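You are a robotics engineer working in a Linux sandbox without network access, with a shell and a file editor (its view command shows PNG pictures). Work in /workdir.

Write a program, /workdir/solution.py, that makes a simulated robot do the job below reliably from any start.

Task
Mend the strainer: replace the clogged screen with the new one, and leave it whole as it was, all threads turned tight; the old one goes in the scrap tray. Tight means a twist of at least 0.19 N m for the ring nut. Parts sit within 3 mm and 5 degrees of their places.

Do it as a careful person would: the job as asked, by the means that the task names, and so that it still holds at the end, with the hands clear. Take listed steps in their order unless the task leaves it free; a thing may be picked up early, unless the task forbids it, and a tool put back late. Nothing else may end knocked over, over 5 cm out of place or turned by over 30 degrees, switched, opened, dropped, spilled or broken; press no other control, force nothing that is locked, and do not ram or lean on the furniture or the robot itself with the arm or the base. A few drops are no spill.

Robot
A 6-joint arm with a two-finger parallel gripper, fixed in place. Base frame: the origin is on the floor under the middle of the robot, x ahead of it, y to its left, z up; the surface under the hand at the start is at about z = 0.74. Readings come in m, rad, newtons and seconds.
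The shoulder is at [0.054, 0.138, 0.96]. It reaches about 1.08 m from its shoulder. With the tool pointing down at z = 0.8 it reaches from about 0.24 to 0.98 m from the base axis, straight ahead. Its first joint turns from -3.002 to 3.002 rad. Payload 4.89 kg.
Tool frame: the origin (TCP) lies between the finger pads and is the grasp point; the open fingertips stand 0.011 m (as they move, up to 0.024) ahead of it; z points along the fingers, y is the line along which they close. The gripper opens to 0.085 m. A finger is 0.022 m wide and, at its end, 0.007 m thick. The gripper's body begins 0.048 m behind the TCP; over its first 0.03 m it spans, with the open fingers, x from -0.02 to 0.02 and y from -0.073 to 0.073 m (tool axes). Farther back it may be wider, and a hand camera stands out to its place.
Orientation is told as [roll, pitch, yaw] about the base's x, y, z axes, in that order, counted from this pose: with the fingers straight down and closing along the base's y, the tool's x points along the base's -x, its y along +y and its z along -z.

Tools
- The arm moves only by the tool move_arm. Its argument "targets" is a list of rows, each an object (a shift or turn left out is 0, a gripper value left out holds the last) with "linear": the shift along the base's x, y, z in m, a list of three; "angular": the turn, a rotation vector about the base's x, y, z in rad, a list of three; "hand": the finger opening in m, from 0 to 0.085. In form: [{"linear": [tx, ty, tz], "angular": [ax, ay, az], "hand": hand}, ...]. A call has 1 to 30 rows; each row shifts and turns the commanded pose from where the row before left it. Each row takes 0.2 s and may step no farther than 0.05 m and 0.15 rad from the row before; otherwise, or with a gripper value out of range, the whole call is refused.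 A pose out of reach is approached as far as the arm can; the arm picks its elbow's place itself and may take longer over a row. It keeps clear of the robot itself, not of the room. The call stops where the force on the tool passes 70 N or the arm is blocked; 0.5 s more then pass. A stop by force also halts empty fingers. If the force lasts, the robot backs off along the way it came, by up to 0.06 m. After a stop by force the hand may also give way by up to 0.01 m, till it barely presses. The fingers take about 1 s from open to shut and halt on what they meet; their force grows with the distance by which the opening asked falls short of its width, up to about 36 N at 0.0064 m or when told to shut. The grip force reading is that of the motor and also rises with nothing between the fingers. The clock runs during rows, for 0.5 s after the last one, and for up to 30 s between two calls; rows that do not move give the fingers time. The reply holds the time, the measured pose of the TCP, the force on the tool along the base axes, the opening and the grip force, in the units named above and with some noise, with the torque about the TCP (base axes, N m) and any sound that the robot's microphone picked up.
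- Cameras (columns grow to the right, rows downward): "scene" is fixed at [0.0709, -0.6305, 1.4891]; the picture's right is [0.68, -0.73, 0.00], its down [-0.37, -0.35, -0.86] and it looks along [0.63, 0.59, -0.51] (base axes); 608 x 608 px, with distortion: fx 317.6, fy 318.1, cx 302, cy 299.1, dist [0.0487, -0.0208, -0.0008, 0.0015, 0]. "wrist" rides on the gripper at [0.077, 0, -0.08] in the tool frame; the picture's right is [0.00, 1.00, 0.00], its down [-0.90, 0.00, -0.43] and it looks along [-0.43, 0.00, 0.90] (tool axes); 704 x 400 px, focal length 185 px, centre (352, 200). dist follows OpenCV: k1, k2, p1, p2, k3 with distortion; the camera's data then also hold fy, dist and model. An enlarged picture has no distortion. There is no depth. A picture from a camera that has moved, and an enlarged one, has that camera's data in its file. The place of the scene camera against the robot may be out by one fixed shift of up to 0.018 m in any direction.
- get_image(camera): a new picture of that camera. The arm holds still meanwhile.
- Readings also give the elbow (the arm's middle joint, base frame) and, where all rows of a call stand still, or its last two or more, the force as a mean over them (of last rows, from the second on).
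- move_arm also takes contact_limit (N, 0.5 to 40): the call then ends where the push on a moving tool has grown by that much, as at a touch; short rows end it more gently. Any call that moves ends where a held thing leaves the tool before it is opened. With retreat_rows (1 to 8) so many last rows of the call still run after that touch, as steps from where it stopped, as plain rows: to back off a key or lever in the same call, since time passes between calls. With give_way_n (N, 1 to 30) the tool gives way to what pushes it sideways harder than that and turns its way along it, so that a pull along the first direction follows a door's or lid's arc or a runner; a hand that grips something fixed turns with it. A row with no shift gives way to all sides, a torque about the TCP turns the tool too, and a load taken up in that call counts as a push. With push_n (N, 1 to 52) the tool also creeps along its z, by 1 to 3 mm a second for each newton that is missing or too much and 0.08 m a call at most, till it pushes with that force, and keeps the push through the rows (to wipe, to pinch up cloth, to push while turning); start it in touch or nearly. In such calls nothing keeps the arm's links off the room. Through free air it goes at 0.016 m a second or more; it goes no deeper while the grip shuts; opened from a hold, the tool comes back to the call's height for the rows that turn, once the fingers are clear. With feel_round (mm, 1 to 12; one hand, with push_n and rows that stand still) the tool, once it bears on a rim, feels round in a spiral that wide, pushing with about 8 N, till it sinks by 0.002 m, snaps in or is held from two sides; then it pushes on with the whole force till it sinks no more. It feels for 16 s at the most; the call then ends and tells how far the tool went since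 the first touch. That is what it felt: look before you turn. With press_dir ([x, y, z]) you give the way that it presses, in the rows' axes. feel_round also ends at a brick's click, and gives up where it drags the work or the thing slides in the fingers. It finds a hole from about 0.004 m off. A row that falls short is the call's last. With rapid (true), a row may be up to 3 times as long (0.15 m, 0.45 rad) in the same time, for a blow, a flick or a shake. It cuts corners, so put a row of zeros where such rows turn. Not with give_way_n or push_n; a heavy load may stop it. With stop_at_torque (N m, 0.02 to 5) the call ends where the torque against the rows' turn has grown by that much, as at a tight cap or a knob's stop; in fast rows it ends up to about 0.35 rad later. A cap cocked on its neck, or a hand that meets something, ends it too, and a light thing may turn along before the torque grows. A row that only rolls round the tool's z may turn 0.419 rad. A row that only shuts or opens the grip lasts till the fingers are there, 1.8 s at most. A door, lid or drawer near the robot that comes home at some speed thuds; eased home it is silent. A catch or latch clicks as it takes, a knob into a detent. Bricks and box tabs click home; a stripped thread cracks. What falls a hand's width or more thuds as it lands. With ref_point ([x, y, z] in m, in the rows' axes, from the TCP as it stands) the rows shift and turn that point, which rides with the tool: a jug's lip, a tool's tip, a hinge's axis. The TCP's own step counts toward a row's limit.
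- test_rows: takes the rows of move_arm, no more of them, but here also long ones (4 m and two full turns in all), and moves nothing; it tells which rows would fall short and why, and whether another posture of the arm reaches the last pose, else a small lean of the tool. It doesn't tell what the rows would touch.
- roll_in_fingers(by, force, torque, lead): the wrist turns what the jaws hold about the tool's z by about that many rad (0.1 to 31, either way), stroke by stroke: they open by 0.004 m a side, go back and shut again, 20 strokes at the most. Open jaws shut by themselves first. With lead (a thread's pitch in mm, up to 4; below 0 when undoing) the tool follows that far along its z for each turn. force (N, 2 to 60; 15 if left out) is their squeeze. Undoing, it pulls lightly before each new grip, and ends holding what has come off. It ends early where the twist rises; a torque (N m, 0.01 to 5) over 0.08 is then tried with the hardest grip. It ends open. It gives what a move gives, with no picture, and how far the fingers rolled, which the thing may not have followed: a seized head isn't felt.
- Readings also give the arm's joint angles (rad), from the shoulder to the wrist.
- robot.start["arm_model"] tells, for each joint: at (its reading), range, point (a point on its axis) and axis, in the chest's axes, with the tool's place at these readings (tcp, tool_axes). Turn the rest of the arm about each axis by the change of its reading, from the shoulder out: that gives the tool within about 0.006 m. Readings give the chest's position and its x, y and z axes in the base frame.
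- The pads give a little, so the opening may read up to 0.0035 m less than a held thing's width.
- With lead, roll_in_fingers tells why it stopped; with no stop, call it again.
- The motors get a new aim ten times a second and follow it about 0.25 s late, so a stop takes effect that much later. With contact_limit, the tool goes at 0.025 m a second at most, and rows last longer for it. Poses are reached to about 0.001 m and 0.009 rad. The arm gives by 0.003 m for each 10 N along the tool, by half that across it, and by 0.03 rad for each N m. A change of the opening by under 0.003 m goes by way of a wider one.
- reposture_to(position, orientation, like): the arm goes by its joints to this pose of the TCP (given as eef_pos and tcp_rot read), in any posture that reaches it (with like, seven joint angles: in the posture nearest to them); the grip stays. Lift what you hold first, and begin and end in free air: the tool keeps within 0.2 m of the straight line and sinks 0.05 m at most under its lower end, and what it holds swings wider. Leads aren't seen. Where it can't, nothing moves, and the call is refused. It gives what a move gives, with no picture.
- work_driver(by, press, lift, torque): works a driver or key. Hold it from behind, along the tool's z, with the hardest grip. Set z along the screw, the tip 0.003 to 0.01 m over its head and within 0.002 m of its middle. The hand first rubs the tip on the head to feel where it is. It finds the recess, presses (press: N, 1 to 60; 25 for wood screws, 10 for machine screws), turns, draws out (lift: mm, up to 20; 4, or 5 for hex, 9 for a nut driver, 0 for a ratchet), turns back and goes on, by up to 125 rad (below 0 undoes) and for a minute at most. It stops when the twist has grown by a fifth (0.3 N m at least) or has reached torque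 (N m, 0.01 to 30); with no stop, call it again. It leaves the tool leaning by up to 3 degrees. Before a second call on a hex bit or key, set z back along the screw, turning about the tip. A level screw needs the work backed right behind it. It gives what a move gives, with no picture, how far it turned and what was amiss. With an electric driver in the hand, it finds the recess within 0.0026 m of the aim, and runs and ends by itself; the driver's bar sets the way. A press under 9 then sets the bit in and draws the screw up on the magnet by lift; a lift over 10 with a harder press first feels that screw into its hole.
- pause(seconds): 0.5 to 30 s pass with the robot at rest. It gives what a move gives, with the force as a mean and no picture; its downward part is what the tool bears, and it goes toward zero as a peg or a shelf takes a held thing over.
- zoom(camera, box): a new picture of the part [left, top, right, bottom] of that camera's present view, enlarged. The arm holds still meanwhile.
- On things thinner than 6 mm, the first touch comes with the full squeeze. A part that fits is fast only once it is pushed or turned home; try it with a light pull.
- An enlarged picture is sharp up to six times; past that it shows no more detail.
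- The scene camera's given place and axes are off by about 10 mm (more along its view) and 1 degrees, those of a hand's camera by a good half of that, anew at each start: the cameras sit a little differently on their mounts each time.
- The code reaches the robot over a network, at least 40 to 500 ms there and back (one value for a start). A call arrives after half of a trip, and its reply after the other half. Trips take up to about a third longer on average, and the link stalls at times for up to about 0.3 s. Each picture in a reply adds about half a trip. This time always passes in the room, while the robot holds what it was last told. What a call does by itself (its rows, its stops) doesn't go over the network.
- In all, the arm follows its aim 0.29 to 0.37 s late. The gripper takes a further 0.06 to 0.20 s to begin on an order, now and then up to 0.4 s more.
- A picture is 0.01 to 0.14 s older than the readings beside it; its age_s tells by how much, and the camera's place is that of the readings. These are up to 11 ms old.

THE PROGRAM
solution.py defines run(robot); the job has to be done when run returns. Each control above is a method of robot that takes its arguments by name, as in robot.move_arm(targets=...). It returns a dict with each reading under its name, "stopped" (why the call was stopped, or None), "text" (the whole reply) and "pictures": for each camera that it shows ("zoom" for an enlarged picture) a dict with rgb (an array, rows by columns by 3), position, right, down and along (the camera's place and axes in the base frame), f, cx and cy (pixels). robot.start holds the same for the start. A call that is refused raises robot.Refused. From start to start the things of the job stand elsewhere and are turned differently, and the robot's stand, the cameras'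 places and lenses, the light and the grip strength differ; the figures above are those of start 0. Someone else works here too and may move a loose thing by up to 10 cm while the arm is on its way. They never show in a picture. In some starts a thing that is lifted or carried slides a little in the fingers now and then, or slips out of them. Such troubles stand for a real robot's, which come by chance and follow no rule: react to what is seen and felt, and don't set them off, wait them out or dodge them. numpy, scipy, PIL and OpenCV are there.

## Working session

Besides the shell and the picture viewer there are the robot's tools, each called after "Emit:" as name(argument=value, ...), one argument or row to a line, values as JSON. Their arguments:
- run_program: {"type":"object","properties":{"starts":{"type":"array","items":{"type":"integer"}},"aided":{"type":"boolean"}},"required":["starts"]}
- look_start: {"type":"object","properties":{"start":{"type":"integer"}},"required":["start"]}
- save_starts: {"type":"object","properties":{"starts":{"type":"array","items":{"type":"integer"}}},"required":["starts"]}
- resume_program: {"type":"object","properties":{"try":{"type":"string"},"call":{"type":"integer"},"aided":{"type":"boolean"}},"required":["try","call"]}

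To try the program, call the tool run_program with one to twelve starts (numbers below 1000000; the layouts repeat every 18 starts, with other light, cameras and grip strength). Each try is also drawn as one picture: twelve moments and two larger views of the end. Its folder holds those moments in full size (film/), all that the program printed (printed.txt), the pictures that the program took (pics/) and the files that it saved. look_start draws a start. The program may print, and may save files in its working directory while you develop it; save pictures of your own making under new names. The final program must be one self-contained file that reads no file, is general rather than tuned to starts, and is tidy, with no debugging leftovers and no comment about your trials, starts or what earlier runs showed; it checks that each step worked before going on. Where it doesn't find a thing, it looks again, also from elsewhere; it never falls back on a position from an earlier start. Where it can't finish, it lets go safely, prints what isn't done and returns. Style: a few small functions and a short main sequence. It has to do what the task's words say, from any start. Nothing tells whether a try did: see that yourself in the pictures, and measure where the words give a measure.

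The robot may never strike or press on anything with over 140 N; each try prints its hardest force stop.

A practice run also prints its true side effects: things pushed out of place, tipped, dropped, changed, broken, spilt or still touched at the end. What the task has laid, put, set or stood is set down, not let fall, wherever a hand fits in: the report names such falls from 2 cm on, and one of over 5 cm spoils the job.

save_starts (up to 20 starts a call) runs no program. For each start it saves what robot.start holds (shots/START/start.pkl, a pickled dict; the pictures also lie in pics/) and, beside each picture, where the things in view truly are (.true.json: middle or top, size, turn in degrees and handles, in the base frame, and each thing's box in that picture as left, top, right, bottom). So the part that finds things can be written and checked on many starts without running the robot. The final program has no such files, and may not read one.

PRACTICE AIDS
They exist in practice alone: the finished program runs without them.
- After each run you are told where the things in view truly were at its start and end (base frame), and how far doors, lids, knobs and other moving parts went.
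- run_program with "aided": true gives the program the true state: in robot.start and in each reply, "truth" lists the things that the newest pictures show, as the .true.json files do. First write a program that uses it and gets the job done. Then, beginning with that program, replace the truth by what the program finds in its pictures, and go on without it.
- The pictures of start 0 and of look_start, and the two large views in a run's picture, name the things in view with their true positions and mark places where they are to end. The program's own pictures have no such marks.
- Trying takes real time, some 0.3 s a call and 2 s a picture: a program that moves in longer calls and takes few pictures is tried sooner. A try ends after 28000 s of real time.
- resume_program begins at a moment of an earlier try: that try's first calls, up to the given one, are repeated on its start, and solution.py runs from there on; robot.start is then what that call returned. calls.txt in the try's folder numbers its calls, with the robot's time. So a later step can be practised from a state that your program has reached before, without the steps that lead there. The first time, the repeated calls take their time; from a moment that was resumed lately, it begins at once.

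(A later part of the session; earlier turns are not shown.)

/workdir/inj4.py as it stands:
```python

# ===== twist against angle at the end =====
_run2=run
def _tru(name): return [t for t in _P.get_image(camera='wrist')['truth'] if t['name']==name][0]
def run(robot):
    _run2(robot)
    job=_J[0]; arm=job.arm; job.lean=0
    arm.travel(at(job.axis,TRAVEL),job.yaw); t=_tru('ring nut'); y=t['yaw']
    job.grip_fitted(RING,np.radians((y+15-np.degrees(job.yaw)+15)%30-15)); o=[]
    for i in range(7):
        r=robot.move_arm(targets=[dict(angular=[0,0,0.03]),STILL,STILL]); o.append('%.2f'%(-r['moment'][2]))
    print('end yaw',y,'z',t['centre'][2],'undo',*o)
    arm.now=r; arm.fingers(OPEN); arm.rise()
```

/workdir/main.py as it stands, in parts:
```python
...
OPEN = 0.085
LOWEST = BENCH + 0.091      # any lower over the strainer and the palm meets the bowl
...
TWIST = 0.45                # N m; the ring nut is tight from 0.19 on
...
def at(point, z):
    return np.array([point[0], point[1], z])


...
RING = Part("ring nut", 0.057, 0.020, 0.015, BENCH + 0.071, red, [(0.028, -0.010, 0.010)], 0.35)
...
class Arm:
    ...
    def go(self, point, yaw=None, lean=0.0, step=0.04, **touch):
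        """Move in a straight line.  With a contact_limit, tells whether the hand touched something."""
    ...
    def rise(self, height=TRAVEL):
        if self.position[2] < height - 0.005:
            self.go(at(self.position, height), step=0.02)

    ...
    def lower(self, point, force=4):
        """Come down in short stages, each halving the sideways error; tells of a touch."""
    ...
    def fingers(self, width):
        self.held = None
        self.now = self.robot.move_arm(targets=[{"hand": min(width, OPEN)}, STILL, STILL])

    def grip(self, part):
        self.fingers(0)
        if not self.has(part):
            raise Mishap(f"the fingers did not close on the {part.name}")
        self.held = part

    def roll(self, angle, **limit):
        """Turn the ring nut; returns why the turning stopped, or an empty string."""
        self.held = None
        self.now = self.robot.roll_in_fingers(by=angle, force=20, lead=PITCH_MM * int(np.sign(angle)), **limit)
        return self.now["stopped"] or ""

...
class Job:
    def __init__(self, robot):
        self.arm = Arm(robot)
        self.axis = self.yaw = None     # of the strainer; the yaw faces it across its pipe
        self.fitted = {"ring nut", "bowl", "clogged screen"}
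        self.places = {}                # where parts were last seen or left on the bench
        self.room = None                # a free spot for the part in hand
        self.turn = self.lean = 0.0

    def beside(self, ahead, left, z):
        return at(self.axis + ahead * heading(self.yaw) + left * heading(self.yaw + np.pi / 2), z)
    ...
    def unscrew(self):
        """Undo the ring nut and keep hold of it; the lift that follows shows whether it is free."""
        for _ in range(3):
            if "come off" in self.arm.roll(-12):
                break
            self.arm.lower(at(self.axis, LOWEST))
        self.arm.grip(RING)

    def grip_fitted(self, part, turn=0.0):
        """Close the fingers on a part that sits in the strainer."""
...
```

Emit:
run_program(
  starts=[1310,2417,3528,4633,9742,15859,26960,37075,148186,259291,560302,871413],
)

```text
start 1310: the program ran to its end; ended at 987 s after 437 calls; force stops 0; side effects: none; picture: runs/052_start1310/film.png
truly, at the start (base frame, m): new screen middle [0.368, 0.447, 0.776], turned 2.0 degrees; strainer bowl middle [0.557, 0.486, 0.844], turned -45.0 degrees; ring nut middle [0.557, 0.486, 0.811], turned -45.0 degrees; clogged screen middle [0.557, 0.486, 0.832], turned -45.0 degrees; scrap tray top [0.762, 0.211, 0.744], turned -45.0 degrees; scrap tray middle [0.762, 0.211, 0.755], turned -45.0 degrees
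truly, at the end (base frame, m): new screen middle [0.557, 0.487, 0.832], turned 3.0 degrees; strainer bowl middle [0.557, 0.487, 0.844], turned -46.0 degrees; ring nut middle [0.557, 0.486, 0.811], turned -47.0 degrees; clogged screen middle [0.762, 0.208, 0.78], turned -42.0 degrees; scrap tray top [0.762, 0.211, 0.744], turned -45.0 degrees; scrap tray middle [0.762, 0.211, 0.755], turned -45.0 degrees
The strainer is mended.

start 2417: the program ran to its end; ended at 984 s after 440 calls; force stops 0; side effects: none; picture: runs/052_start2417/film.png
truly, at the start (base frame, m): new screen middle [0.525, 0.646, 0.776], turned -80.0 degrees; strainer bowl middle [0.628, 0.628, 0.844], turned -45.0 degrees; ring nut middle [0.628, 0.628, 0.811], turned -45.0 degrees; clogged screen middle [0.628, 0.628, 0.832], turned -45.0 degrees; scrap tray top [0.833, 0.352, 0.744], turned -45.0 degrees
truly, at the end (base frame, m): new screen middle [0.628, 0.629, 0.832], turned -81.0 degrees; strainer bowl middle [0.628, 0.628, 0.844], turned -45.0 degrees; ring nut middle [0.628, 0.628, 0.811], turned -46.0 degrees; clogged screen middle [0.83, 0.348, 0.78], turned -45.0 degrees; scrap tray top [0.833, 0.352, 0.744], turned -45.0 degrees; scrap tray middle [0.833, 0.352, 0.755], turned -45.0 degrees
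The strainer is mended.

start 3528: the program ran to its end; ended at 953 s after 425 calls; force stops 0; side effects: none; picture: runs/052_start3528/film.png
truly, at the start (base frame, m): new screen middle [0.456, 0.656, 0.776], turned 133.0 degrees; strainer bowl middle [0.663, 0.522, 0.844], turned -45.0 degrees; ring nut middle [0.663, 0.522, 0.811], turned -45.0 degrees; clogged screen middle [0.663, 0.522, 0.832], turned -45.0 degrees; scrap tray top [0.868, 0.246, 0.744], turned -45.0 degrees
truly, at the end (base frame, m): new screen middle [0.663, 0.522, 0.832], turned 134.0 degrees; strainer bowl middle [0.663, 0.522, 0.844], turned -45.0 degrees; ring nut middle [0.663, 0.522, 0.811], turned -46.0 degrees; clogged screen middle [0.866, 0.243, 0.78], turned -45.0 degrees; scrap tray top [0.868, 0.246, 0.744], turned -45.0 degrees; scrap tray middle [0.868, 0.246, 0.755], turned -45.0 degrees
The strainer is mended.

start 4633: the program ran to its end; ended at 950 s after 423 calls; force stops 0; side effects: none; picture: runs/052_start4633/film.png
truly, at the start (base frame, m): new screen middle [0.328, 0.677, 0.776], turned 161.0 degrees; strainer bowl middle [0.557, 0.557, 0.844], turned -45.0 degrees; ring nut middle [0.557, 0.557, 0.811], turned -45.0 degrees; clogged screen middle [0.557, 0.557, 0.832], turned -45.0 degrees; scrap tray top [0.762, 0.281, 0.744], turned -45.0 degrees
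truly, at the end (base frame, m): new screen middle [0.557, 0.558, 0.832], turned 161.0 degrees; strainer bowl middle [0.557, 0.557, 0.844], turned -45.0 degrees; ring nut middle [0.557, 0.557, 0.811], turned -46.0 degrees; clogged screen middle [0.762, 0.279, 0.78], turned -43.0 degrees; scrap tray top [0.762, 0.281, 0.744], turned -45.0 degrees; scrap tray middle [0.762, 0.281, 0.755], turned -45.0 degrees
The strainer is mended.

start 9742: the program ran to its end; ended at 964 s after 439 calls; force stops 0; side effects: none; picture: runs/052_start9742/film.png
truly, at the start (base frame, m): new screen middle [0.399, 0.459, 0.776], turned -89.0 degrees; strainer bowl middle [0.451, 0.593, 0.844], turned -45.0 degrees; ring nut middle [0.451, 0.593, 0.811], turned -45.0 degrees; clogged screen middle [0.451, 0.593, 0.832], turned -45.0 degrees; scrap tray top [0.656, 0.317, 0.744], turned -45.0 degrees; scrap tray middle [0.656, 0.317, 0.755], turned -45.0 degrees
truly, at the end (base frame, m): new screen middle [0.451, 0.593, 0.832], turned -89.0 degrees; strainer bowl middle [0.451, 0.592, 0.844], turned -45.0 degrees; ring nut middle [0.451, 0.593, 0.811], turned -44.0 degrees; clogged screen middle [0.657, 0.314, 0.78], turned -42.0 degrees; scrap tray top [0.656, 0.317, 0.744], turned -45.0 degrees; scrap tray middle [0.656, 0.317, 0.755], turned -45.0 degrees
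The strainer is mended.

start 15859: the program ran to its end; ended at 932 s after 415 calls; force stops 0; side effects: none; picture: runs/052_start15859/film.png
truly, at the start (base frame, m): new screen middle [0.523, 0.464, 0.776], turned -163.0 degrees; strainer bowl middle [0.663, 0.522, 0.844], turned -45.0 degrees; ring nut middle [0.663, 0.522, 0.811], turned -45.0 degrees; clogged screen middle [0.663, 0.522, 0.832], turned -45.0 degrees; scrap tray top [0.868, 0.246, 0.744], turned -45.0 degrees
truly, at the end (base frame, m): new screen middle [0.663, 0.521, 0.832], turned -163.0 degrees; strainer bowl middle [0.663, 0.522, 0.844], turned -44.0 degrees; ring nut middle [0.663, 0.522, 0.811], turned -45.0 degrees; clogged screen middle [0.865, 0.243, 0.78], turned -44.0 degrees; scrap tray top [0.868, 0.246, 0.744], turned -45.0 degrees; scrap tray middle [0.868, 0.246, 0.755], turned -45.0 degrees
The strainer is mended.

start 26960: the program ran to its end; ended at 1040 s after 421 calls; force stops 0; side effects: none; picture: runs/052_start26960/film.png
truly, at the start (base frame, m): new screen middle [0.368, 0.447, 0.776], turned 2.0 degrees; strainer bowl middle [0.557, 0.486, 0.844], turned -45.0 degrees; ring nut middle [0.557, 0.486, 0.811], turned -45.0 degrees; clogged screen middle [0.557, 0.486, 0.832], turned -45.0 degrees; scrap tray top [0.762, 0.211, 0.744], turned -45.0 degrees
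truly, at the end (base frame, m): new screen middle [0.557, 0.486, 0.832], turned 3.0 degrees; strainer bowl middle [0.557, 0.487, 0.844], turned -44.0 degrees; ring nut middle [0.557, 0.486, 0.811], turned -45.0 degrees; clogged screen middle [0.762, 0.207, 0.78], turned -44.0 degrees; scrap tray top [0.762, 0.211, 0.744], turned -45.0 degrees; scrap tray middle [0.762, 0.211, 0.755], turned -45.0 degrees
The strainer is mended.

start 37075: the program ran to its end; ended at 959 s after 436 calls; force stops 0; side effects: none; picture: runs/052_start37075/film.png
truly, at the start (base frame, m): new screen middle [0.711, 0.459, 0.776], turned -19.0 degrees; strainer bowl middle [0.699, 0.557, 0.844], turned -45.0 degrees; ring nut middle [0.699, 0.557, 0.811], turned -45.0 degrees; clogged screen middle [0.699, 0.557, 0.832], turned -45.0 degrees; scrap tray top [0.904, 0.281, 0.744], turned -45.0 degrees
truly, at the end (base frame, m): new screen middle [0.699, 0.557, 0.832], turned -19.0 degrees; strainer bowl middle [0.699, 0.557, 0.844], turned -45.0 degrees; ring nut middle [0.699, 0.557, 0.811], turned -46.0 degrees; clogged screen middle [0.905, 0.278, 0.78], turned -45.0 degrees; scrap tray top [0.904, 0.281, 0.744], turned -45.0 degrees; leaflet middle [0.876, 0.636, 0.873], turned -46.0 degrees; scrap tray middle [0.904, 0.281, 0.755], turned -45.0 degrees
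The strainer is mended.

start 148186: the program ran to its end; ended at 973 s after 424 calls; force stops 0; side effects: none; picture: runs/052_start148186/film.png
truly, at the start (base frame, m): new screen middle [0.396, 0.519, 0.776], turned 46.0 degrees; strainer bowl middle [0.557, 0.557, 0.844], turned -45.0 degrees; ring nut middle [0.557, 0.557, 0.811], turned -45.0 degrees; clogged screen middle [0.557, 0.557, 0.832], turned -45.0 degrees; scrap tray top [0.762, 0.281, 0.744], turned -45.0 degrees
truly, at the end (base frame, m): new screen middle [0.557, 0.558, 0.832], turned 46.0 degrees; strainer bowl middle [0.557, 0.557, 0.844], turned -45.0 degrees; ring nut middle [0.557, 0.557, 0.811], turned -45.0 degrees; clogged screen middle [0.761, 0.279, 0.78], turned -45.0 degrees; scrap tray top [0.762, 0.281, 0.744], turned -45.0 degrees; scrap tray middle [0.762, 0.281, 0.755], turned -45.0 degrees; leaflet middle [0.59, 0.77, 0.873], turned -40.0 degrees
The strainer is mended.

start 259291: the program ran to its end; ended at 947 s after 432 calls; force stops 0; side effects: none; picture: runs/052_start259291/film.png
truly, at the start (base frame, m): new screen middle [0.523, 0.464, 0.776], turned -163.0 degrees; strainer bowl middle [0.663, 0.522, 0.844], turned -45.0 degrees; ring nut middle [0.663, 0.522, 0.811], turned -45.0 degrees; clogged screen middle [0.663, 0.522, 0.832], turned -45.0 degrees; scrap tray top [0.868, 0.246, 0.744], turned -45.0 degrees
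truly, at the end (base frame, m): new screen middle [0.664, 0.522, 0.832], turned -163.0 degrees; strainer bowl middle [0.663, 0.522, 0.844], turned -45.0 degrees; ring nut middle [0.663, 0.522, 0.811], turned -44.0 degrees; clogged screen middle [0.866, 0.243, 0.78], turned -44.0 degrees; scrap tray top [0.868, 0.246, 0.744], turned -45.0 degrees; scrap tray middle [0.868, 0.246, 0.755], turned -45.0 degrees
The strainer is mended.

start 560302: the program ran to its end; ended at 987 s after 427 calls; force stops 0; side effects: none; picture: runs/052_start560302/film.png
truly, at the start (base frame, m): new screen middle [0.324, 0.683, 0.776], turned -85.0 degrees; strainer bowl middle [0.557, 0.628, 0.844], turned -45.0 degrees; ring nut middle [0.557, 0.628, 0.811], turned -45.0 degrees; clogged screen middle [0.557, 0.628, 0.832], turned -45.0 degrees; scrap tray top [0.762, 0.352, 0.744], turned -45.0 degrees
truly, at the end (base frame, m): new screen middle [0.558, 0.628, 0.832], turned -86.0 degrees; strainer bowl middle [0.557, 0.628, 0.844], turned -45.0 degrees; ring nut middle [0.557, 0.628, 0.811], turned -44.0 degrees; clogged screen middle [0.761, 0.35, 0.78], turned -45.0 degrees; scrap tray top [0.762, 0.352, 0.744], turned -45.0 degrees; scrap tray middle [0.762, 0.352, 0.755], turned -45.0 degrees
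The strainer is mended.

start 871413: the program ran to its end; ended at 1084 s after 477 calls; force stops 0; side effects: none; picture: runs/052_start871413/film.png
truly, at the start (base frame, m): new screen middle [0.587, 0.41, 0.776], turned -18.0 degrees; strainer bowl middle [0.699, 0.557, 0.844], turned -45.0 degrees; ring nut middle [0.699, 0.557, 0.811], turned -45.0 degrees; clogged screen middle [0.699, 0.557, 0.832], turned -45.0 degrees; scrap tray top [0.904, 0.282, 0.744], turned -45.0 degrees
truly, at the end (base frame, m): new screen middle [0.699, 0.558, 0.832], turned -18.0 degrees; strainer bowl middle [0.698, 0.557, 0.844], turned -45.0 degrees; ring nut middle [0.699, 0.557, 0.811], turned -47.0 degrees; clogged screen middle [0.902, 0.278, 0.78], turned -45.0 degrees; scrap tray top [0.904, 0.282, 0.744], turned -45.0 degrees; scrap tray middle [0.904, 0.282, 0.755], turned -45.0 degrees
The strainer is mended.
```

```bash
cd /workdir; sed -e "s/_D\['n'\]+=1; _D\['left'\]=.*/_D['n']+=1; _D['left']=(_rn.uniform(0.015,0.05) if _D['n']==1 else _rn.uniform(0.05,0.55) if _D['done']<3 else None) if held is RING and (_D['n']==1 or _D['n']>5 or _rn.random()<0.3) else None/" inj5.py > inj6.py; grep -n "_D\['n'\]+=1" inj6.py | cut -c1-120; sed 's/_run2/_run4/g' inj4.py > inj4b.py; cat main.py harness.py inj6.py inj4b.py > solution.py; python3 -m py_compile solution.py
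```

```text
16:            _D['n']+=1; _D['left']=(_rn.uniform(0.015,0.05) if _D['n']==1 else _rn.uniform(0.05,0.55) if _D['done']<3
```

Emit:
run_program(
  starts=[74,77,78,79,80,81],
  aided=true,
)

```text
start 74: the program ran to its end; ended at 861 s after 298 calls; force stops 0; side effects: none; picture: runs/053_start74/film.png
truly, at the start (base frame, m): new screen middle [0.306, 0.692, 0.776], turned 136.0 degrees; strainer bowl middle [0.628, 0.628, 0.844], turned -45.0 degrees; ring nut middle [0.628, 0.628, 0.811], turned -45.0 degrees; clogged screen middle [0.628, 0.628, 0.832], turned -45.0 degrees; scrap tray top [0.833, 0.352, 0.744], turned -45.0 degrees
truly, at the end (base frame, m): new screen middle [0.306, 0.692, 0.776], turned 136.0 degrees; strainer bowl middle [0.628, 0.628, 0.844], turned -45.0 degrees; ring nut middle [0.628, 0.628, 0.82], turned 86.0 degrees; clogged screen middle [0.628, 0.628, 0.832], turned -45.0 degrees; scrap tray top [0.833, 0.352, 0.744], turned -45.0 degrees; leaflet middle [0.823, 0.766, 0.873], turned -55.0 degrees; scrap tray middle [0.833, 0.352, 0.755], turned -45.0 degrees
take the ring nut off: the ring nut has left the fingers
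take the ring nut off: the ring nut does not lift freely
take the ring nut off: the ring nut does not lift freely
take the ring nut off: the ring nut does not lift freely
take the ring nut off: the ring nut does not lift freely
take the ring nut off: the ring nut does not lift freely
Not done: take the ring nut off; take the bowl off; put the clogged screen in the scrap tray; fit the new screen; fit the bowl; screw the ring nut on; tighten the ring nut; draw the hand back
end yaw 80.0 z 0.82 undo 0.02 0.04 0.06 0.28 1.06 1.46 1.47

start 77: the program ran to its end; ended at 943 s after 295 calls; force stops 0; side effects: none; picture: runs/053_start77/film.png
truly, at the start (base frame, m): new screen middle [0.525, 0.646, 0.776], turned -80.0 degrees; strainer bowl middle [0.628, 0.628, 0.844], turned -45.0 degrees; ring nut middle [0.628, 0.628, 0.811], turned -45.0 degrees; clogged screen middle [0.628, 0.628, 0.832], turned -45.0 degrees; scrap tray top [0.833, 0.352, 0.744], turned -45.0 degrees
truly, at the end (base frame, m): new screen middle [0.525, 0.646, 0.776], turned -80.0 degrees; strainer bowl middle [0.628, 0.628, 0.844], turned -45.0 degrees; ring nut middle [0.628, 0.628, 0.82], turned 86.0 degrees; clogged screen middle [0.628, 0.628, 0.832], turned -45.0 degrees; scrap tray top [0.833, 0.352, 0.744], turned -45.0 degrees; leaflet middle [0.886, 0.807, 0.873], turned -47.0 degrees; scrap tray middle [0.833, 0.352, 0.755], turned -45.0 degrees
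take the ring nut off: the ring nut has left the fingers
take the ring nut off: the ring nut does not lift freely
take the ring nut off: the ring nut does not lift freely
take the ring nut off: the ring nut does not lift freely
take the ring nut off: the ring nut does not lift freely
take the ring nut off: the ring nut does not lift freely
Not done: take the ring nut off; take the bowl off; put the clogged screen in the scrap tray; fit the new screen; fit the bowl; screw the ring nut on; tighten the ring nut; draw the hand back
end yaw 80.0 z 0.82 undo 0.02 0.04 0.03 0.23 1.16 1.45 1.30

start 78: the program ran to its end; ended at 1627 s after 742 calls; force stops 0; side effects: none; picture: runs/053_start78/film.png
truly, at the start (base frame, m): new screen middle [0.555, 0.683, 0.776], turned 163.0 degrees; strainer bowl middle [0.522, 0.593, 0.844], turned -45.0 degrees; ring nut middle [0.522, 0.593, 0.811], turned -45.0 degrees; clogged screen middle [0.522, 0.593, 0.832], turned -45.0 degrees; scrap tray top [0.727, 0.317, 0.744], turned -45.0 degrees
truly, at the end (base frame, m): new screen middle [0.522, 0.594, 0.832], turned 163.0 degrees; strainer bowl middle [0.522, 0.593, 0.844], turned -45.0 degrees; ring nut middle [0.522, 0.593, 0.811], turned 84.0 degrees; clogged screen middle [0.727, 0.314, 0.78], turned -42.0 degrees; scrap tray top [0.727, 0.317, 0.744], turned -45.0 degrees; leaflet middle [0.782, 0.704, 0.873], turned -55.0 degrees; scrap tray middle [0.727, 0.317, 0.755], turned -45.0 degrees
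take the ring nut off: the ring nut has left the fingers
take the ring nut off: the ring nut does not lift freely
take the ring nut off: the ring nut does not lift freely
screw the ring nut on: the ring nut has left the fingers
screw the ring nut on: the ring nut has left the fingers
The strainer is mended.
end yaw 73.0 z 0.811 undo 0.36 0.37 0.37 0.28 0.28 0.29 0.24

start 79: the program ran to its end; ended at 1118 s after 516 calls; force stops 0; side effects: none; picture: runs/053_start79/film.png
truly, at the start (base frame, m): new screen middle [0.328, 0.677, 0.776], turned 162.0 degrees; strainer bowl middle [0.557, 0.557, 0.844], turned -45.0 degrees; ring nut middle [0.557, 0.557, 0.811], turned -45.0 degrees; clogged screen middle [0.557, 0.557, 0.832], turned -45.0 degrees; scrap tray top [0.762, 0.282, 0.744], turned -45.0 degrees; scrap tray middle [0.762, 0.282, 0.755], turned -45.0 degrees
truly, at the end (base frame, m): new screen middle [0.557, 0.557, 0.832], turned 161.0 degrees; strainer bowl middle [0.557, 0.557, 0.844], turned -43.0 degrees; ring nut middle [0.557, 0.557, 0.811], turned -55.0 degrees; clogged screen middle [0.76, 0.276, 0.78], turned -45.0 degrees; scrap tray top [0.762, 0.282, 0.744], turned -45.0 degrees; leaflet middle [0.722, 0.774, 0.873], turned -40.0 degrees; scrap tray middle [0.762, 0.282, 0.755], turned -45.0 degrees
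take the ring nut off: the ring nut has left the fingers
take the ring nut off: the ring nut has left the fingers
The strainer is mended.
end yaw -67.0 z 0.811 undo 0.34 0.35 0.35 0.03 -0.02 -0.02 -0.04

start 80: the program ran to its end; ended at 980 s after 301 calls; force stops 0; side effects: none; picture: runs/053_start80/film.png
truly, at the start (base frame, m): new screen middle [0.577, 0.386, 0.776], turned -136.0 degrees; strainer bowl middle [0.699, 0.557, 0.844], turned -45.0 degrees; ring nut middle [0.699, 0.557, 0.811], turned -45.0 degrees; clogged screen middle [0.699, 0.557, 0.832], turned -45.0 degrees; scrap tray top [0.904, 0.282, 0.744], turned -45.0 degrees
truly, at the end (base frame, m): new screen middle [0.577, 0.386, 0.776], turned -136.0 degrees; strainer bowl middle [0.699, 0.557, 0.844], turned -45.0 degrees; ring nut middle [0.699, 0.557, 0.82], turned 85.0 degrees; clogged screen middle [0.699, 0.557, 0.832], turned -45.0 degrees; scrap tray top [0.904, 0.282, 0.744], turned -45.0 degrees; leaflet middle [0.953, 0.638, 0.873], turned -57.0 degrees; scrap tray middle [0.904, 0.282, 0.755], turned -45.0 degrees
take the ring nut off: the ring nut has left the fingers
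take the ring nut off: the ring nut does not lift freely
take the ring nut off: the ring nut does not lift freely
take the ring nut off: the ring nut does not lift freely
take the ring nut off: the ring nut does not lift freely
take the ring nut off: the ring nut does not lift freely
Not done: take the ring nut off; take the bowl off; put the clogged screen in the scrap tray; fit the new screen; fit the bowl; screw the ring nut on; tighten the ring nut; draw the hand back
end yaw 82.0 z 0.82 undo 0.04 0.33 1.30 1.50 1.24 1.05 1.04

start 81: the program ran to its end; ended at 882 s after 305 calls; force stops 0; side effects: none; picture: runs/053_start81/film.png
truly, at the start (base frame, m): new screen middle [0.503, 0.649, 0.776], turned -26.0 degrees; strainer bowl middle [0.557, 0.699, 0.844], turned -45.0 degrees; ring nut middle [0.557, 0.699, 0.811], turned -45.0 degrees; clogged screen middle [0.557, 0.699, 0.832], turned -45.0 degrees; scrap tray top [0.762, 0.423, 0.744], turned -45.0 degrees; scrap tray middle [0.762, 0.423, 0.755], turned -45.0 degrees
truly, at the end (base frame, m): new screen middle [0.503, 0.649, 0.776], turned -26.0 degrees; strainer bowl middle [0.557, 0.699, 0.844], turned -39.0 degrees; ring nut middle [0.557, 0.699, 0.82], turned 96.0 degrees; clogged screen middle [0.557, 0.699, 0.832], turned -45.0 degrees; scrap tray top [0.762, 0.423, 0.744], turned -45.0 degrees; leaflet middle [0.629, 0.925, 0.873], turned -34.0 degrees; scrap tray middle [0.762, 0.423, 0.755], turned -45.0 degrees
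take the ring nut off: the ring nut has left the fingers
take the ring nut off: the ring nut does not lift freely
take the ring nut off: the ring nut does not lift freely
take the ring nut off: the ring nut does not lift freely
take the ring nut off: the ring nut does not lift freely
take the ring nut off: the ring nut does not lift freely
Not done: take the ring nut off; take the bowl off; put the clogged screen in the scrap tray; fit the new screen; fit the bowl; screw the ring nut on; tighten the ring nut; draw the hand back
end yaw 92.0 z 0.82 undo 0.05 0.05 0.64 1.39 1.39 1.42 1.26
```

```bash
cd /workdir; cp main.py solution.py; for d in runs/053_start*; do echo $d; grep -h "DROP" $d/log.txt | cut -c1-150; grep -h "roll_in" $d/log.txt | grep -o "come off\|rolled: [-0-9.]*" | tr '\n' ' '; echo; done
```

```text
runs/053_start74
!! DROP ring nut at [0.627, 0.628, 0.891] axis dist 0.001 -> ([0.628, 0.628, 0.82], 0)
!! DROP ring nut at [0.628, 0.628, 0.921] axis dist 0.001 -> ([0.628, 0.628, 0.82], 0)
rolled: -11.711 come off rolled: -9.425 rolled: -0.279 rolled: -1.484 rolled: -0.716 rolled: -0.297 rolled: -0.419 rolled: -1.571 rolled: -0.297 rolled: -0.401 rolled: -0.698 rolled: -0.297 rolled: -0.698 rolled: -0.279 rolled: -0.279 rolled: -0.716 rolled: -0.297 
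runs/053_start77
!! DROP ring nut at [0.628, 0.628, 0.877] axis dist 0.000 -> ([0.628, 0.628, 0.82], 0)
rolled: -11.711 come off rolled: -9.425 rolled: -0.297 rolled: -0.471 rolled: -0.698 rolled: -0.279 rolled: -1.606 rolled: -1.431 rolled: -0.297 rolled: -0.157 rolled: -0.698 rolled: -1.728 rolled: -1.501 rolled: -1.484 rolled: -0.314 rolled: -0.157 rolled: -0.698 
runs/053_start78
!! DROP ring nut at [0.522, 0.593, 0.866] axis dist 0.001 -> ([0.522, 0.593, 0.82], 0)
!! DROP ring nut at [0.487, 0.438, 0.96] axis dist 0.158 -> ([0.492, 0.447, 0.75], 0)
!! DROP ring nut at [0.492, 0.446, 0.86] axis dist 0.149 -> ([0.487, 0.451, 0.75], 0)
rolled: -12.008 come off rolled: -9.25 rolled: -0.314 rolled: -0.192 rolled: -0.297 rolled: -0.419 rolled: -0.506 rolled: -0.646 come off rolled: -2.269 rolled: 17.855 rolled: 1.065 rolled: 0.0 
runs/053_start79
!! DROP ring nut at [0.558, 0.557, 0.864] axis dist 0.001 -> ([0.557, 0.557, 0.82], 0)
rolled: -12.008 come off rolled: -9.076 come off rolled: -5.428 come off rolled: -5.445 rolled: 17.855 rolled: 0.681 rolled: 0.209 
runs/053_start80
!! DROP ring nut at [0.698, 0.557, 0.89] axis dist 0.000 -> ([0.699, 0.557, 0.82], 0)
rolled: -12.008 come off rolled: -9.076 rolled: -0.332 rolled: -0.436 rolled: -1.571 rolled: -1.815 rolled: -0.436 rolled: -1.449 rolled: -0.209 rolled: -1.553 rolled: -1.553 rolled: -1.71 rolled: -1.553 rolled: -1.676 rolled: -1.71 rolled: -1.676 rolled: -0.454 
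runs/053_start81
!! DROP ring nut at [0.557, 0.699, 0.869] axis dist 0.001 -> ([0.557, 0.699, 0.82], 0)
rolled: -11.886 come off rolled: -9.425 rolled: -1.414 rolled: -1.396 rolled: -0.698 rolled: -0.419 rolled: -0.628 rolled: -0.419 rolled: -0.419 rolled: -0.628 rolled: -0.419 rolled: -0.419 rolled: -1.518 rolled: -0.489 rolled: -0.419 rolled: -0.628 rolled: -0.419 
```

```bash
cd /workdir; grep -v "match\|stages\|lineup" runs/053_start77/log.txt | cut -c1-215 | sed -n '/take_out ring/,$p' | head -26; echo; grep -v "match\|stages\|lineup" runs/053_start79/log.txt | cut -c1-215 | sed -n '/DROP/,$p' | head -8
```

```text
> 80 take_out ring nut
85 move_arm 135.2 [0.5365, 0.4721, 1.06] [0.003, -0.15, 1.044] [-0.1, 0.0, 0.5] 0.0849  []
100 move_arm 164.4 [0.628, 0.6277, 0.8306] [-0.002, 0.002, 1.042] [-0.5, 0.0, 0.4] 0.0549  []
101 roll_in_fingers 228.6 [0.6281, 0.6278, 0.8367] [0.001, 0.007, -2.957] [-0.5, -0.3, -0.4] 0.0692  ['fingers rolled: -11.711', 'strokes: 6']
103 roll_in_fingers 280.0 [0.6277, 0.6281, 0.8427] [-0.005, 0.009, -2.96] [0.5, 0.4, -0.2] 0.0552 it has come off its thread and is still held ['fingers rolled: -9.425', 'strokes: 4']
104 move_arm 281.4 [0.6278, 0.6281, 0.8427] [-0.005, 0.009, -2.96] [-0.2, -0.8, 0.0] 0.0552  []
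105 move_arm 287.9 [0.6279, 0.628, 0.9602] [-0.007, 0.01, -2.96] [0.3, -0.2, -0.3] 0.0  []
!! DROP ring nut at [0.628, 0.628, 0.877] axis dist 0.000 -> ([0.628, 0.628, 0.82], 0)
> 107 let_go
108 move_arm 290.2 [0.6279, 0.628, 0.9603] [-0.007, 0.01, -2.96] [0.0, -0.3, -0.3] 0.0247  []
> 109 take_out ring nut
114 move_arm 301.8 [0.537, 0.4725, 1.0596] [0.0, -0.152, 1.042] [0.4, 0.1, -1.0] 0.0852  []
133 move_arm 337.0 [0.6283, 0.6284, 0.8319] [0.0, 0.002, 1.042] [0.4, 0.1, -0.1] 0.057  []
134 roll_in_fingers 350.9 [0.6281, 0.6281, 0.8321] [0.0, -0.002, 1.332] [-0.1, -0.1, -0.6] 0.0707 it turns too hard, or the strokes slip, at about 1.54 N m ['fingers rolled: -0.297', 'strokes: 2']
135 roll_in_fingers 366.1 [0.6281, 0.6273, 0.8325] [0.002, -0.003, 1.789] [-0.7, -0.4, -0.2] 0.0706 it turns too hard, or the strokes slip, at about 1.57 N m ['fingers rolled: -0.471', 'strokes: 2']
136 roll_in_fingers 389.5 [0.6287, 0.6272, 0.8329] [0.002, -0.004, 2.477] [-0.8, 0.9, 0.3] 0.0701 it turns too hard, or the strokes slip, at about 1.32 N m ['fingers rolled: -0.698', 'strokes: 3']
137 move_arm 391.5 [0.6288, 0.6273, 0.8331] [0.0, -0.004, 2.477] [-0.1, 0.3, 0.8] 0.0567  []
138 move_arm 392.8 [0.6288, 0.6273, 0.8331] [0.004, -0.004, 2.477] [-1.2, -1.2, 0.6] 0.0567 stopped in row 3: the force on the tool changed by as much as was aske []
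139 move_arm 394.9 [0.6288, 0.6273, 0.8331] [0.002, -0.004, 2.477] [0.4, 0.4, -0.1] 0.0818  []
> 140 let_go
141 move_arm 398.5 [0.6288, 0.6251, 0.9399] [0.002, -0.004, 2.477] [-0.2, 0.0, 0.8] 0.0846  []
> 142 take_out ring nut
147 move_arm 408.7 [0.5373, 0.4731, 1.0601] [0.002, -0.148, 1.043] [-0.1, -0.1, -0.5] 0.0846  []
162 move_arm 437.7 [0.6275, 0.6272, 0.8309] [-0.002, 0.005, 1.042] [0.4, -0.5, 0.5] 0.0563  []
163 roll_in_fingers 451.7 [0.6277, 0.6274, 0.8314] [-0.002, 0.004, 1.312] [0.2, -0.2, 0.4] 0.071 it turns too hard, or the strokes slip, at about 1.60 N m ['fingers rolled: -0.279', 'strokes: 2']
164 roll_in_fingers 486.1 [0.628, 0.6275, 0.8326] [-0.002, 0.002, 1.892] [0.3, 0.2, 0.4] 0.071 it turns too hard, or the strokes slip, at about 1.36 N m ['fingers rolled: -1.606', 'strokes: 4']

!! DROP ring nut at [0.558, 0.557, 0.864] axis dist 0.001 -> ([0.557, 0.557, 0.82], 0)
> 102 let_go
103 move_arm 255.2 [0.557, 0.5581, 0.8979] [0.009, 0.009, -3.03] [-0.7, 0.3, 0.2] 0.0616  []
> 104 take_out ring nut
109 move_arm 267.3 [0.4658, 0.4025, 1.0602] [-0.005, -0.148, 1.043] [-0.2, 0.7, 0.8] 0.0854  []
124 move_arm 293.0 [0.5572, 0.5575, 0.8322] [-0.002, -0.003, 1.037] [0.1, 0.4, -0.6] 0.0565  []
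125 roll_in_fingers 323.4 [0.5576, 0.557, 0.8396] [-0.002, -0.012, -2.994] [-0.1, -0.4, 0.3] 0.0554 it has come off its thread and is still held ['fingers rolled: -5.428', 'strokes: 4']
126 move_arm 324.7 [0.5576, 0.557, 0.8396] [-0.002, -0.012, -2.994] [-0.4, 0.3, -0.3] 0.0554  []
```

```bash
cd /workdir; cat > meas3.py <<'EOF'

def run(robot):
    job=Job(robot); arm=job.arm
    def tru(tag=''):
        T=robot.get_image(camera='wrist')['truth']
        print(tag,arm.now['eef_pos'],[x[:60] for x in arm.now['text'].split('chest axes')[-1].split('\n')[1:]],[(t['centre'],t['yaw'],t['tilt']) for t in T if t['name'] in('ring nut',)])
        return [t for t in T if t['name']=='ring nut'][0]
    arm.fingers(OPEN); arm.rise()
    t=tru(); job.axis=at(t['centre'],0.811); job.yaw=1.042
    for rep,inn in enumerate((1.0,2.0,0.5,1.0)):
        job.grip_fitted(RING); tru('gripped')
        s=arm.roll(-12); tru('undo')
        if 'come off' not in s:
            arm.roll(inn,torque=TWIST); tru('in %.1f'%inn)
            arm.lower(at(job.axis, LOWEST))
            s=arm.roll(-12); tru('undo')
        arm.grip(RING)
        if arm.go(at(arm.position,0.865),step=0.005,contact_limit=10): tru('STUCK')
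        else: tru('lifted')
        arm.fingers(OPEN); arm.rise()
EOF
cat main.py meas3.py > solution.py
```

```text
(no output)
```

Emit:
resume_program(
  try="053_start77",
  call=108,
  aided=true,
)

```text
start 77: the program ran to its end; ended at 611 s after 123 calls; force stops 0; side effects: none; picture: runs/054_start77/film.png
truly, at the start (base frame, m): new screen middle [0.525, 0.646, 0.776], turned -80.0 degrees; strainer bowl middle [0.628, 0.628, 0.844], turned -45.0 degrees; ring nut middle [0.628, 0.628, 0.811], turned -45.0 degrees; clogged screen middle [0.628, 0.628, 0.832], turned -45.0 degrees; scrap tray top [0.833, 0.352, 0.744], turned -45.0 degrees
truly, at the end (base frame, m): new screen middle [0.525, 0.646, 0.776], turned -80.0 degrees; strainer bowl middle [0.627, 0.628, 0.844], turned -44.0 degrees; ring nut middle [0.628, 0.628, 0.82], turned -135.0 degrees; clogged screen middle [0.628, 0.628, 0.832], turned -45.0 degrees; scrap tray top [0.833, 0.352, 0.744], turned -45.0 degrees; leaflet middle [0.886, 0.807, 0.873], turned -47.0 degrees; scrap tray middle [0.833, 0.352, 0.755], turned -45.0 degrees
 [0.6273, 0.627, 0.9583] [] [([0.628, 0.628, 0.82], 85.0, 0)]
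gripped [0.6272, 0.6267, 0.8313] [] [([0.628, 0.628, 0.82], 85.0, 0)]
undo [0.6275, 0.6262, 0.8315] ['fingers rolled: -0.279', 'strokes: 2', 'stopped: it turns too hard, or the strokes slip, at about 1.'] [([0.628, 0.628, 0.82], 81.0, 0)]
in 1.0 [0.6264, 0.6274, 0.831] ['fingers rolled: 0.995', 'strokes: 1'] [([0.628, 0.628, 0.82], 24.0, 0)]
undo [0.6284, 0.627, 0.8366] ['fingers rolled: -2.967', 'strokes: 2', 'stopped: it has come off its thread and is still held'] [([0.627, 0.627, 0.825], -166.0, 0)]
lifted [0.6293, 0.6268, 0.8644] [] [([0.628, 0.627, 0.853], -166.0, 0)]
gripped [0.6281, 0.628, 0.8311] [] [([0.628, 0.628, 0.82], -164.0, 0)]
undo [0.6281, 0.6283, 0.8309] ['fingers rolled: -0.192', 'strokes: 2', 'stopped: it turns too hard, or the strokes slip, at about 1.'] [([0.628, 0.628, 0.82], -166.0, 0)]
in 2.0 [0.6276, 0.627, 0.8302] ['fingers rolled: 2.007', 'strokes: 2'] [([0.628, 0.628, 0.819], 80.0, 0)]
undo [0.627, 0.6274, 0.8367] ['fingers rolled: -4.014', 'strokes: 2', 'stopped: it has come off its thread and is still held'] [([0.627, 0.627, 0.825], -50.0, 1)]
lifted [0.6275, 0.6281, 0.8652] [] [([0.628, 0.628, 0.854], -50.0, 1)]
gripped [0.6286, 0.629, 0.8311] [] [([0.628, 0.628, 0.82], -50.0, 0)]
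undo [0.6289, 0.6285, 0.8316] ['fingers rolled: -1.501', 'strokes: 4', 'stopped: it turns too hard, or the strokes slip, at about 1.'] [([0.628, 0.628, 0.82], -52.0, 0)]
in 0.5 [0.6288, 0.6283, 0.8316] ['fingers rolled: 0.506', 'strokes: 1'] [([0.628, 0.628, 0.82], -80.0, 0)]
undo [0.6274, 0.6276, 0.8373] ['fingers rolled: -3.316', 'strokes: 2', 'stopped: it has come off its thread and is still held'] [([0.628, 0.628, 0.826], 110.0, 1)]
lifted [0.6273, 0.6274, 0.8633] [] [([0.628, 0.628, 0.852], 110.0, 1)]
gripped [0.6276, 0.6275, 0.8311] [] [([0.628, 0.628, 0.82], 113.0, 0)]
undo [0.6279, 0.6276, 0.8312] ['fingers rolled: -0.279', 'strokes: 2', 'stopped: it turns too hard, or the strokes slip, at about 1.'] [([0.628, 0.628, 0.82], 111.0, 0)]
in 1.0 [0.6277, 0.6278, 0.8309] ['fingers rolled: 0.995', 'strokes: 1'] [([0.628, 0.628, 0.82], 53.0, 0)]
undo [0.6285, 0.6272, 0.8369] ['fingers rolled: -2.967', 'strokes: 2', 'stopped: it has come off its thread and is still held'] [([0.628, 0.627, 0.826], -136.0, 0)]
lifted [0.6266, 0.6269, 0.8649] [] [([0.626, 0.627, 0.854], -136.0, 0)]
```

```bash
cd /workdir; cp main.py solution.py
```

```text
(no output)
```

```bash
cd /workdir; python3 - <<'EOF'
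s=open('main.py').read()
def rep(a,b):
    global s
    assert s.count(a)==1,(s.count(a),a)
    s=s.replace(a,b)
rep('''shows whether it is free."""
''','''shows whether it is free."""
        if self.undone:     # dropped back on its thread, the nut jams unless it is first run in a little
            self.arm.roll(1, torque=TWIST)
        self.undone = True
''')
rep('''        self.turn = self.lean = 0.0

''','''        self.undone = False             # whether the ring nut has been undone before
        self.turn = self.lean = 0.0

''')
open('main.py','w').write(s)
EOF
cat main.py harness.py inj6.py inj4b.py > solution.py; python3 -m py_compile solution.py
```

```text
(no output)
```

Emit:
run_program(
  starts=[74,77,80,81,82,84],
  aided=true,
)

```text
start 74: the program ran to its end; ended at 1208 s after 579 calls; force stops 0; side effects: none; picture: runs/055_start74/film.png
truly, at the start (base frame, m): new screen middle [0.306, 0.692, 0.776], turned 136.0 degrees; strainer bowl middle [0.628, 0.628, 0.844], turned -45.0 degrees; ring nut middle [0.628, 0.628, 0.811], turned -45.0 degrees; clogged screen middle [0.628, 0.628, 0.832], turned -45.0 degrees; scrap tray top [0.833, 0.352, 0.744], turned -45.0 degrees
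truly, at the end (base frame, m): new screen middle [0.628, 0.628, 0.832], turned 137.0 degrees; strainer bowl middle [0.628, 0.628, 0.844], turned -45.0 degrees; ring nut middle [0.628, 0.628, 0.811], turned 88.0 degrees; clogged screen middle [0.832, 0.351, 0.78], turned -45.0 degrees; scrap tray top [0.833, 0.352, 0.744], turned -45.0 degrees; leaflet middle [0.823, 0.766, 0.873], turned -55.0 degrees; scrap tray middle [0.833, 0.352, 0.755], turned -45.0 degrees
take the ring nut off: the ring nut has left the fingers
screw the ring nut on: the ring nut has left the fingers
The strainer is mended.
end yaw 76.0 z 0.811 undo 0.33 0.34 0.34 0.34 0.28 0.27 0.26

start 77: the program ran to its end; ended at 1113 s after 495 calls; force stops 0; side effects: none; picture: runs/055_start77/film.png
truly, at the start (base frame, m): new screen middle [0.525, 0.646, 0.776], turned -80.0 degrees; strainer bowl middle [0.628, 0.628, 0.844], turned -45.0 degrees; ring nut middle [0.628, 0.628, 0.811], turned -45.0 degrees; clogged screen middle [0.628, 0.628, 0.832], turned -45.0 degrees; scrap tray top [0.833, 0.352, 0.744], turned -45.0 degrees
truly, at the end (base frame, m): new screen middle [0.628, 0.628, 0.832], turned -81.0 degrees; strainer bowl middle [0.628, 0.628, 0.844], turned -45.0 degrees; ring nut middle [0.628, 0.628, 0.811], turned 101.0 degrees; clogged screen middle [0.831, 0.349, 0.78], turned -45.0 degrees; scrap tray top [0.833, 0.352, 0.744], turned -45.0 degrees; leaflet middle [0.886, 0.807, 0.873], turned -47.0 degrees; scrap tray middle [0.833, 0.352, 0.755], turned -45.0 degrees
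take the ring nut off: the ring nut has left the fingers
The strainer is mended.
end yaw 89.0 z 0.811 undo 0.05 0.05 0.34 0.31 0.27 0.31 0.24

start 80: the program ran to its end; ended at 1255 s after 594 calls; force stops 0; side effects: none; picture: runs/055_start80/film.png
truly, at the start (base frame, m): new screen middle [0.577, 0.386, 0.776], turned -136.0 degrees; strainer bowl middle [0.699, 0.557, 0.844], turned -45.0 degrees; ring nut middle [0.699, 0.557, 0.811], turned -45.0 degrees; clogged screen middle [0.699, 0.557, 0.832], turned -45.0 degrees; scrap tray top [0.904, 0.282, 0.744], turned -45.0 degrees
truly, at the end (base frame, m): new screen middle [0.699, 0.558, 0.832], turned -135.0 degrees; strainer bowl middle [0.699, 0.557, 0.844], turned -45.0 degrees; ring nut middle [0.699, 0.557, 0.811], turned 85.0 degrees; clogged screen middle [0.902, 0.277, 0.78], turned -45.0 degrees; scrap tray top [0.904, 0.282, 0.744], turned -45.0 degrees; leaflet middle [0.953, 0.638, 0.873], turned -57.0 degrees; scrap tray middle [0.904, 0.282, 0.755], turned -45.0 degrees
take the ring nut off: the ring nut has left the fingers
screw the ring nut on: the ring nut has left the fingers
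The strainer is mended.
end yaw 73.0 z 0.811 undo 0.34 0.37 0.36 0.34 0.31 0.06 -0.04

start 81: the program ran to its end; ended at 1350 s after 668 calls; force stops 0; side effects: none; picture: runs/055_start81/film.png
truly, at the start (base frame, m): new screen middle [0.503, 0.649, 0.776], turned -26.0 degrees; strainer bowl middle [0.557, 0.699, 0.844], turned -45.0 degrees; ring nut middle [0.557, 0.699, 0.811], turned -45.0 degrees; clogged screen middle [0.557, 0.699, 0.832], turned -45.0 degrees; scrap tray top [0.762, 0.423, 0.744], turned -45.0 degrees; scrap tray middle [0.762, 0.423, 0.755], turned -45.0 degrees
truly, at the end (base frame, m): new screen middle [0.558, 0.699, 0.832], turned -25.0 degrees; strainer bowl middle [0.557, 0.699, 0.844], turned -45.0 degrees; ring nut middle [0.557, 0.699, 0.811], turned 79.0 degrees; clogged screen middle [0.761, 0.421, 0.78], turned -45.0 degrees; scrap tray top [0.762, 0.423, 0.744], turned -45.0 degrees; leaflet middle [0.629, 0.925, 0.873], turned -34.0 degrees; scrap tray middle [0.762, 0.423, 0.755], turned -45.0 degrees
take the ring nut off: the ring nut has left the fingers
take the ring nut off: the ring nut has left the fingers
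screw the ring nut on: the ring nut did not come to rest where it should
While letting go: the ring nut has left the fingers
The strainer is mended.
end yaw 68.0 z 0.811 undo 0.34 0.35 0.40 0.36 0.33 0.29 0.26

start 82: the program ran to its end; ended at 1187 s after 493 calls; force stops 0; side effects: none; picture: runs/055_start82/film.png
truly, at the start (base frame, m): new screen middle [0.396, 0.519, 0.776], turned 46.0 degrees; strainer bowl middle [0.557, 0.557, 0.844], turned -45.0 degrees; ring nut middle [0.557, 0.557, 0.811], turned -45.0 degrees; clogged screen middle [0.557, 0.557, 0.832], turned -45.0 degrees; scrap tray top [0.762, 0.281, 0.744], turned -45.0 degrees
truly, at the end (base frame, m): new screen middle [0.557, 0.558, 0.832], turned 48.0 degrees; strainer bowl middle [0.557, 0.557, 0.844], turned -46.0 degrees; ring nut middle [0.557, 0.557, 0.811], turned 96.0 degrees; clogged screen middle [0.76, 0.28, 0.78], turned -45.0 degrees; scrap tray top [0.762, 0.281, 0.744], turned -45.0 degrees; leaflet middle [0.59, 0.77, 0.873], turned -40.0 degrees; scrap tray middle [0.762, 0.281, 0.755], turned -45.0 degrees
take the ring nut off: the ring nut has left the fingers
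The strainer is mended.
end yaw 84.0 z 0.811 undo -0.02 0.05 0.01 -0.00 0.04 0.31 0.27

start 84: the program ran to its end; ended at 1323 s after 653 calls; force stops 0; side effects: none; picture: runs/055_start84/film.png
truly, at the start (base frame, m): new screen middle [0.955, 0.145, 0.776], turned -153.0 degrees; strainer bowl middle [0.888, 0.1, 0.844], turned -90.0 degrees; ring nut middle [0.888, 0.1, 0.811], turned -90.0 degrees; clogged screen middle [0.888, 0.1, 0.832], turned -90.0 degrees; scrap tray top [0.838, -0.24, 0.744], turned -90.0 degrees
truly, at the end (base frame, m): new screen middle [0.888, 0.1, 0.832], turned -154.0 degrees; strainer bowl middle [0.888, 0.1, 0.844], turned -91.0 degrees; ring nut middle [0.888, 0.1, 0.811], turned 19.0 degrees; clogged screen middle [0.835, -0.242, 0.78], turned -87.0 degrees; scrap tray top [0.838, -0.24, 0.744], turned -90.0 degrees; leaflet middle [1.139, 0.005, 0.873], turned -74.0 degrees; scrap tray middle [0.838, -0.24, 0.755], turned -90.0 degrees
take the ring nut off: the ring nut has left the fingers
screw the ring nut on: the ring nut has left the fingers
screw the ring nut on: the ring nut has left the fingers
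The strainer is mended.
end yaw 8.0 z 0.811 undo 0.03 0.02 0.03 0.01 -0.04 0.16 0.36
```

```bash
cd /workdir; cp main.py solution.py; for d in runs/055_start*; do echo $d; grep -h "DROP" $d/log.txt | cut -c1-150; grep -h "roll_in" $d/log.txt | grep -o "come off\|too hard\|rolled: [-0-9.]*" | tr '\n' ' '; echo; done
```

```text
runs/055_start74
!! DROP ring nut at [0.627, 0.627, 0.876] axis dist 0.001 -> ([0.628, 0.628, 0.82], 0)
!! DROP ring nut at [0.55, 0.49, 0.926] axis dist 0.159 -> ([0.506, 0.506, 0.75], 0)
!! DROP ring nut at [0.628, 0.628, 0.836] axis dist 0.000 -> ([0.628, 0.628, 0.82], 0)
rolled: -12.008 come off rolled: -9.076 rolled: 0.995 come off rolled: -3.316 rolled: 17.855 rolled: 0.646 rolled: 0.0 
runs/055_start77
!! DROP ring nut at [0.628, 0.628, 0.867] axis dist 0.000 -> ([0.628, 0.628, 0.82], 0)
rolled: -11.711 come off rolled: -9.425 rolled: 0.995 come off rolled: -3.316 rolled: 17.855 rolled: 0.646 rolled: 0.087 
runs/055_start80
!! DROP ring nut at [0.699, 0.557, 0.871] axis dist 0.000 -> ([0.699, 0.557, 0.82], 0)
!! DROP ring nut at [0.699, 0.557, 0.883] axis dist 0.000 -> ([0.699, 0.557, 0.82], 0)
rolled: -11.537 come off rolled: -9.425 rolled: 0.995 come off rolled: -3.142 rolled: 0.995 come off rolled: -3.142 rolled: 17.855 rolled: 1.292 rolled: 0.105 
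runs/055_start81
!! DROP ring nut at [0.557, 0.699, 0.89] axis dist 0.000 -> ([0.557, 0.699, 0.82], 0)
!! DROP ring nut at [0.476, 0.531, 0.839] axis dist 0.187 -> ([0.477, 0.534, 0.75], 0)
!! DROP ring nut at [0.557, 0.699, 0.85] axis dist 0.001 -> ([0.557, 0.699, 0.82], 0)
rolled: -11.886 come off rolled: -9.425 rolled: 0.995 come off rolled: -3.316 rolled: 0.995 come off rolled: -3.316 rolled: 17.855 rolled: 0.663 rolled: 0.0 
runs/055_start82
!! DROP ring nut at [0.557, 0.557, 0.866] axis dist 0.000 -> ([0.557, 0.557, 0.82], 0)
rolled: -11.711 come off rolled: -9.425 rolled: 0.995 come off rolled: -3.316 rolled: 17.855 rolled: 1.257 rolled: 0.0 
runs/055_start84
!! DROP ring nut at [0.887, 0.1, 0.891] axis dist 0.001 -> ([0.888, 0.1, 0.82], 0)
!! DROP ring nut at [0.736, 0.06, 0.896] axis dist 0.158 -> ([0.733, 0.065, 0.75], 0)
!! DROP ring nut at [0.733, 0.065, 0.843] axis dist 0.159 -> ([0.733, 0.066, 0.75], 0)
rolled: -12.008 come off rolled: -9.25 rolled: 0.995 come off rolled: -3.316 rolled: 17.855 rolled: 1.606 rolled: 0.122 
```

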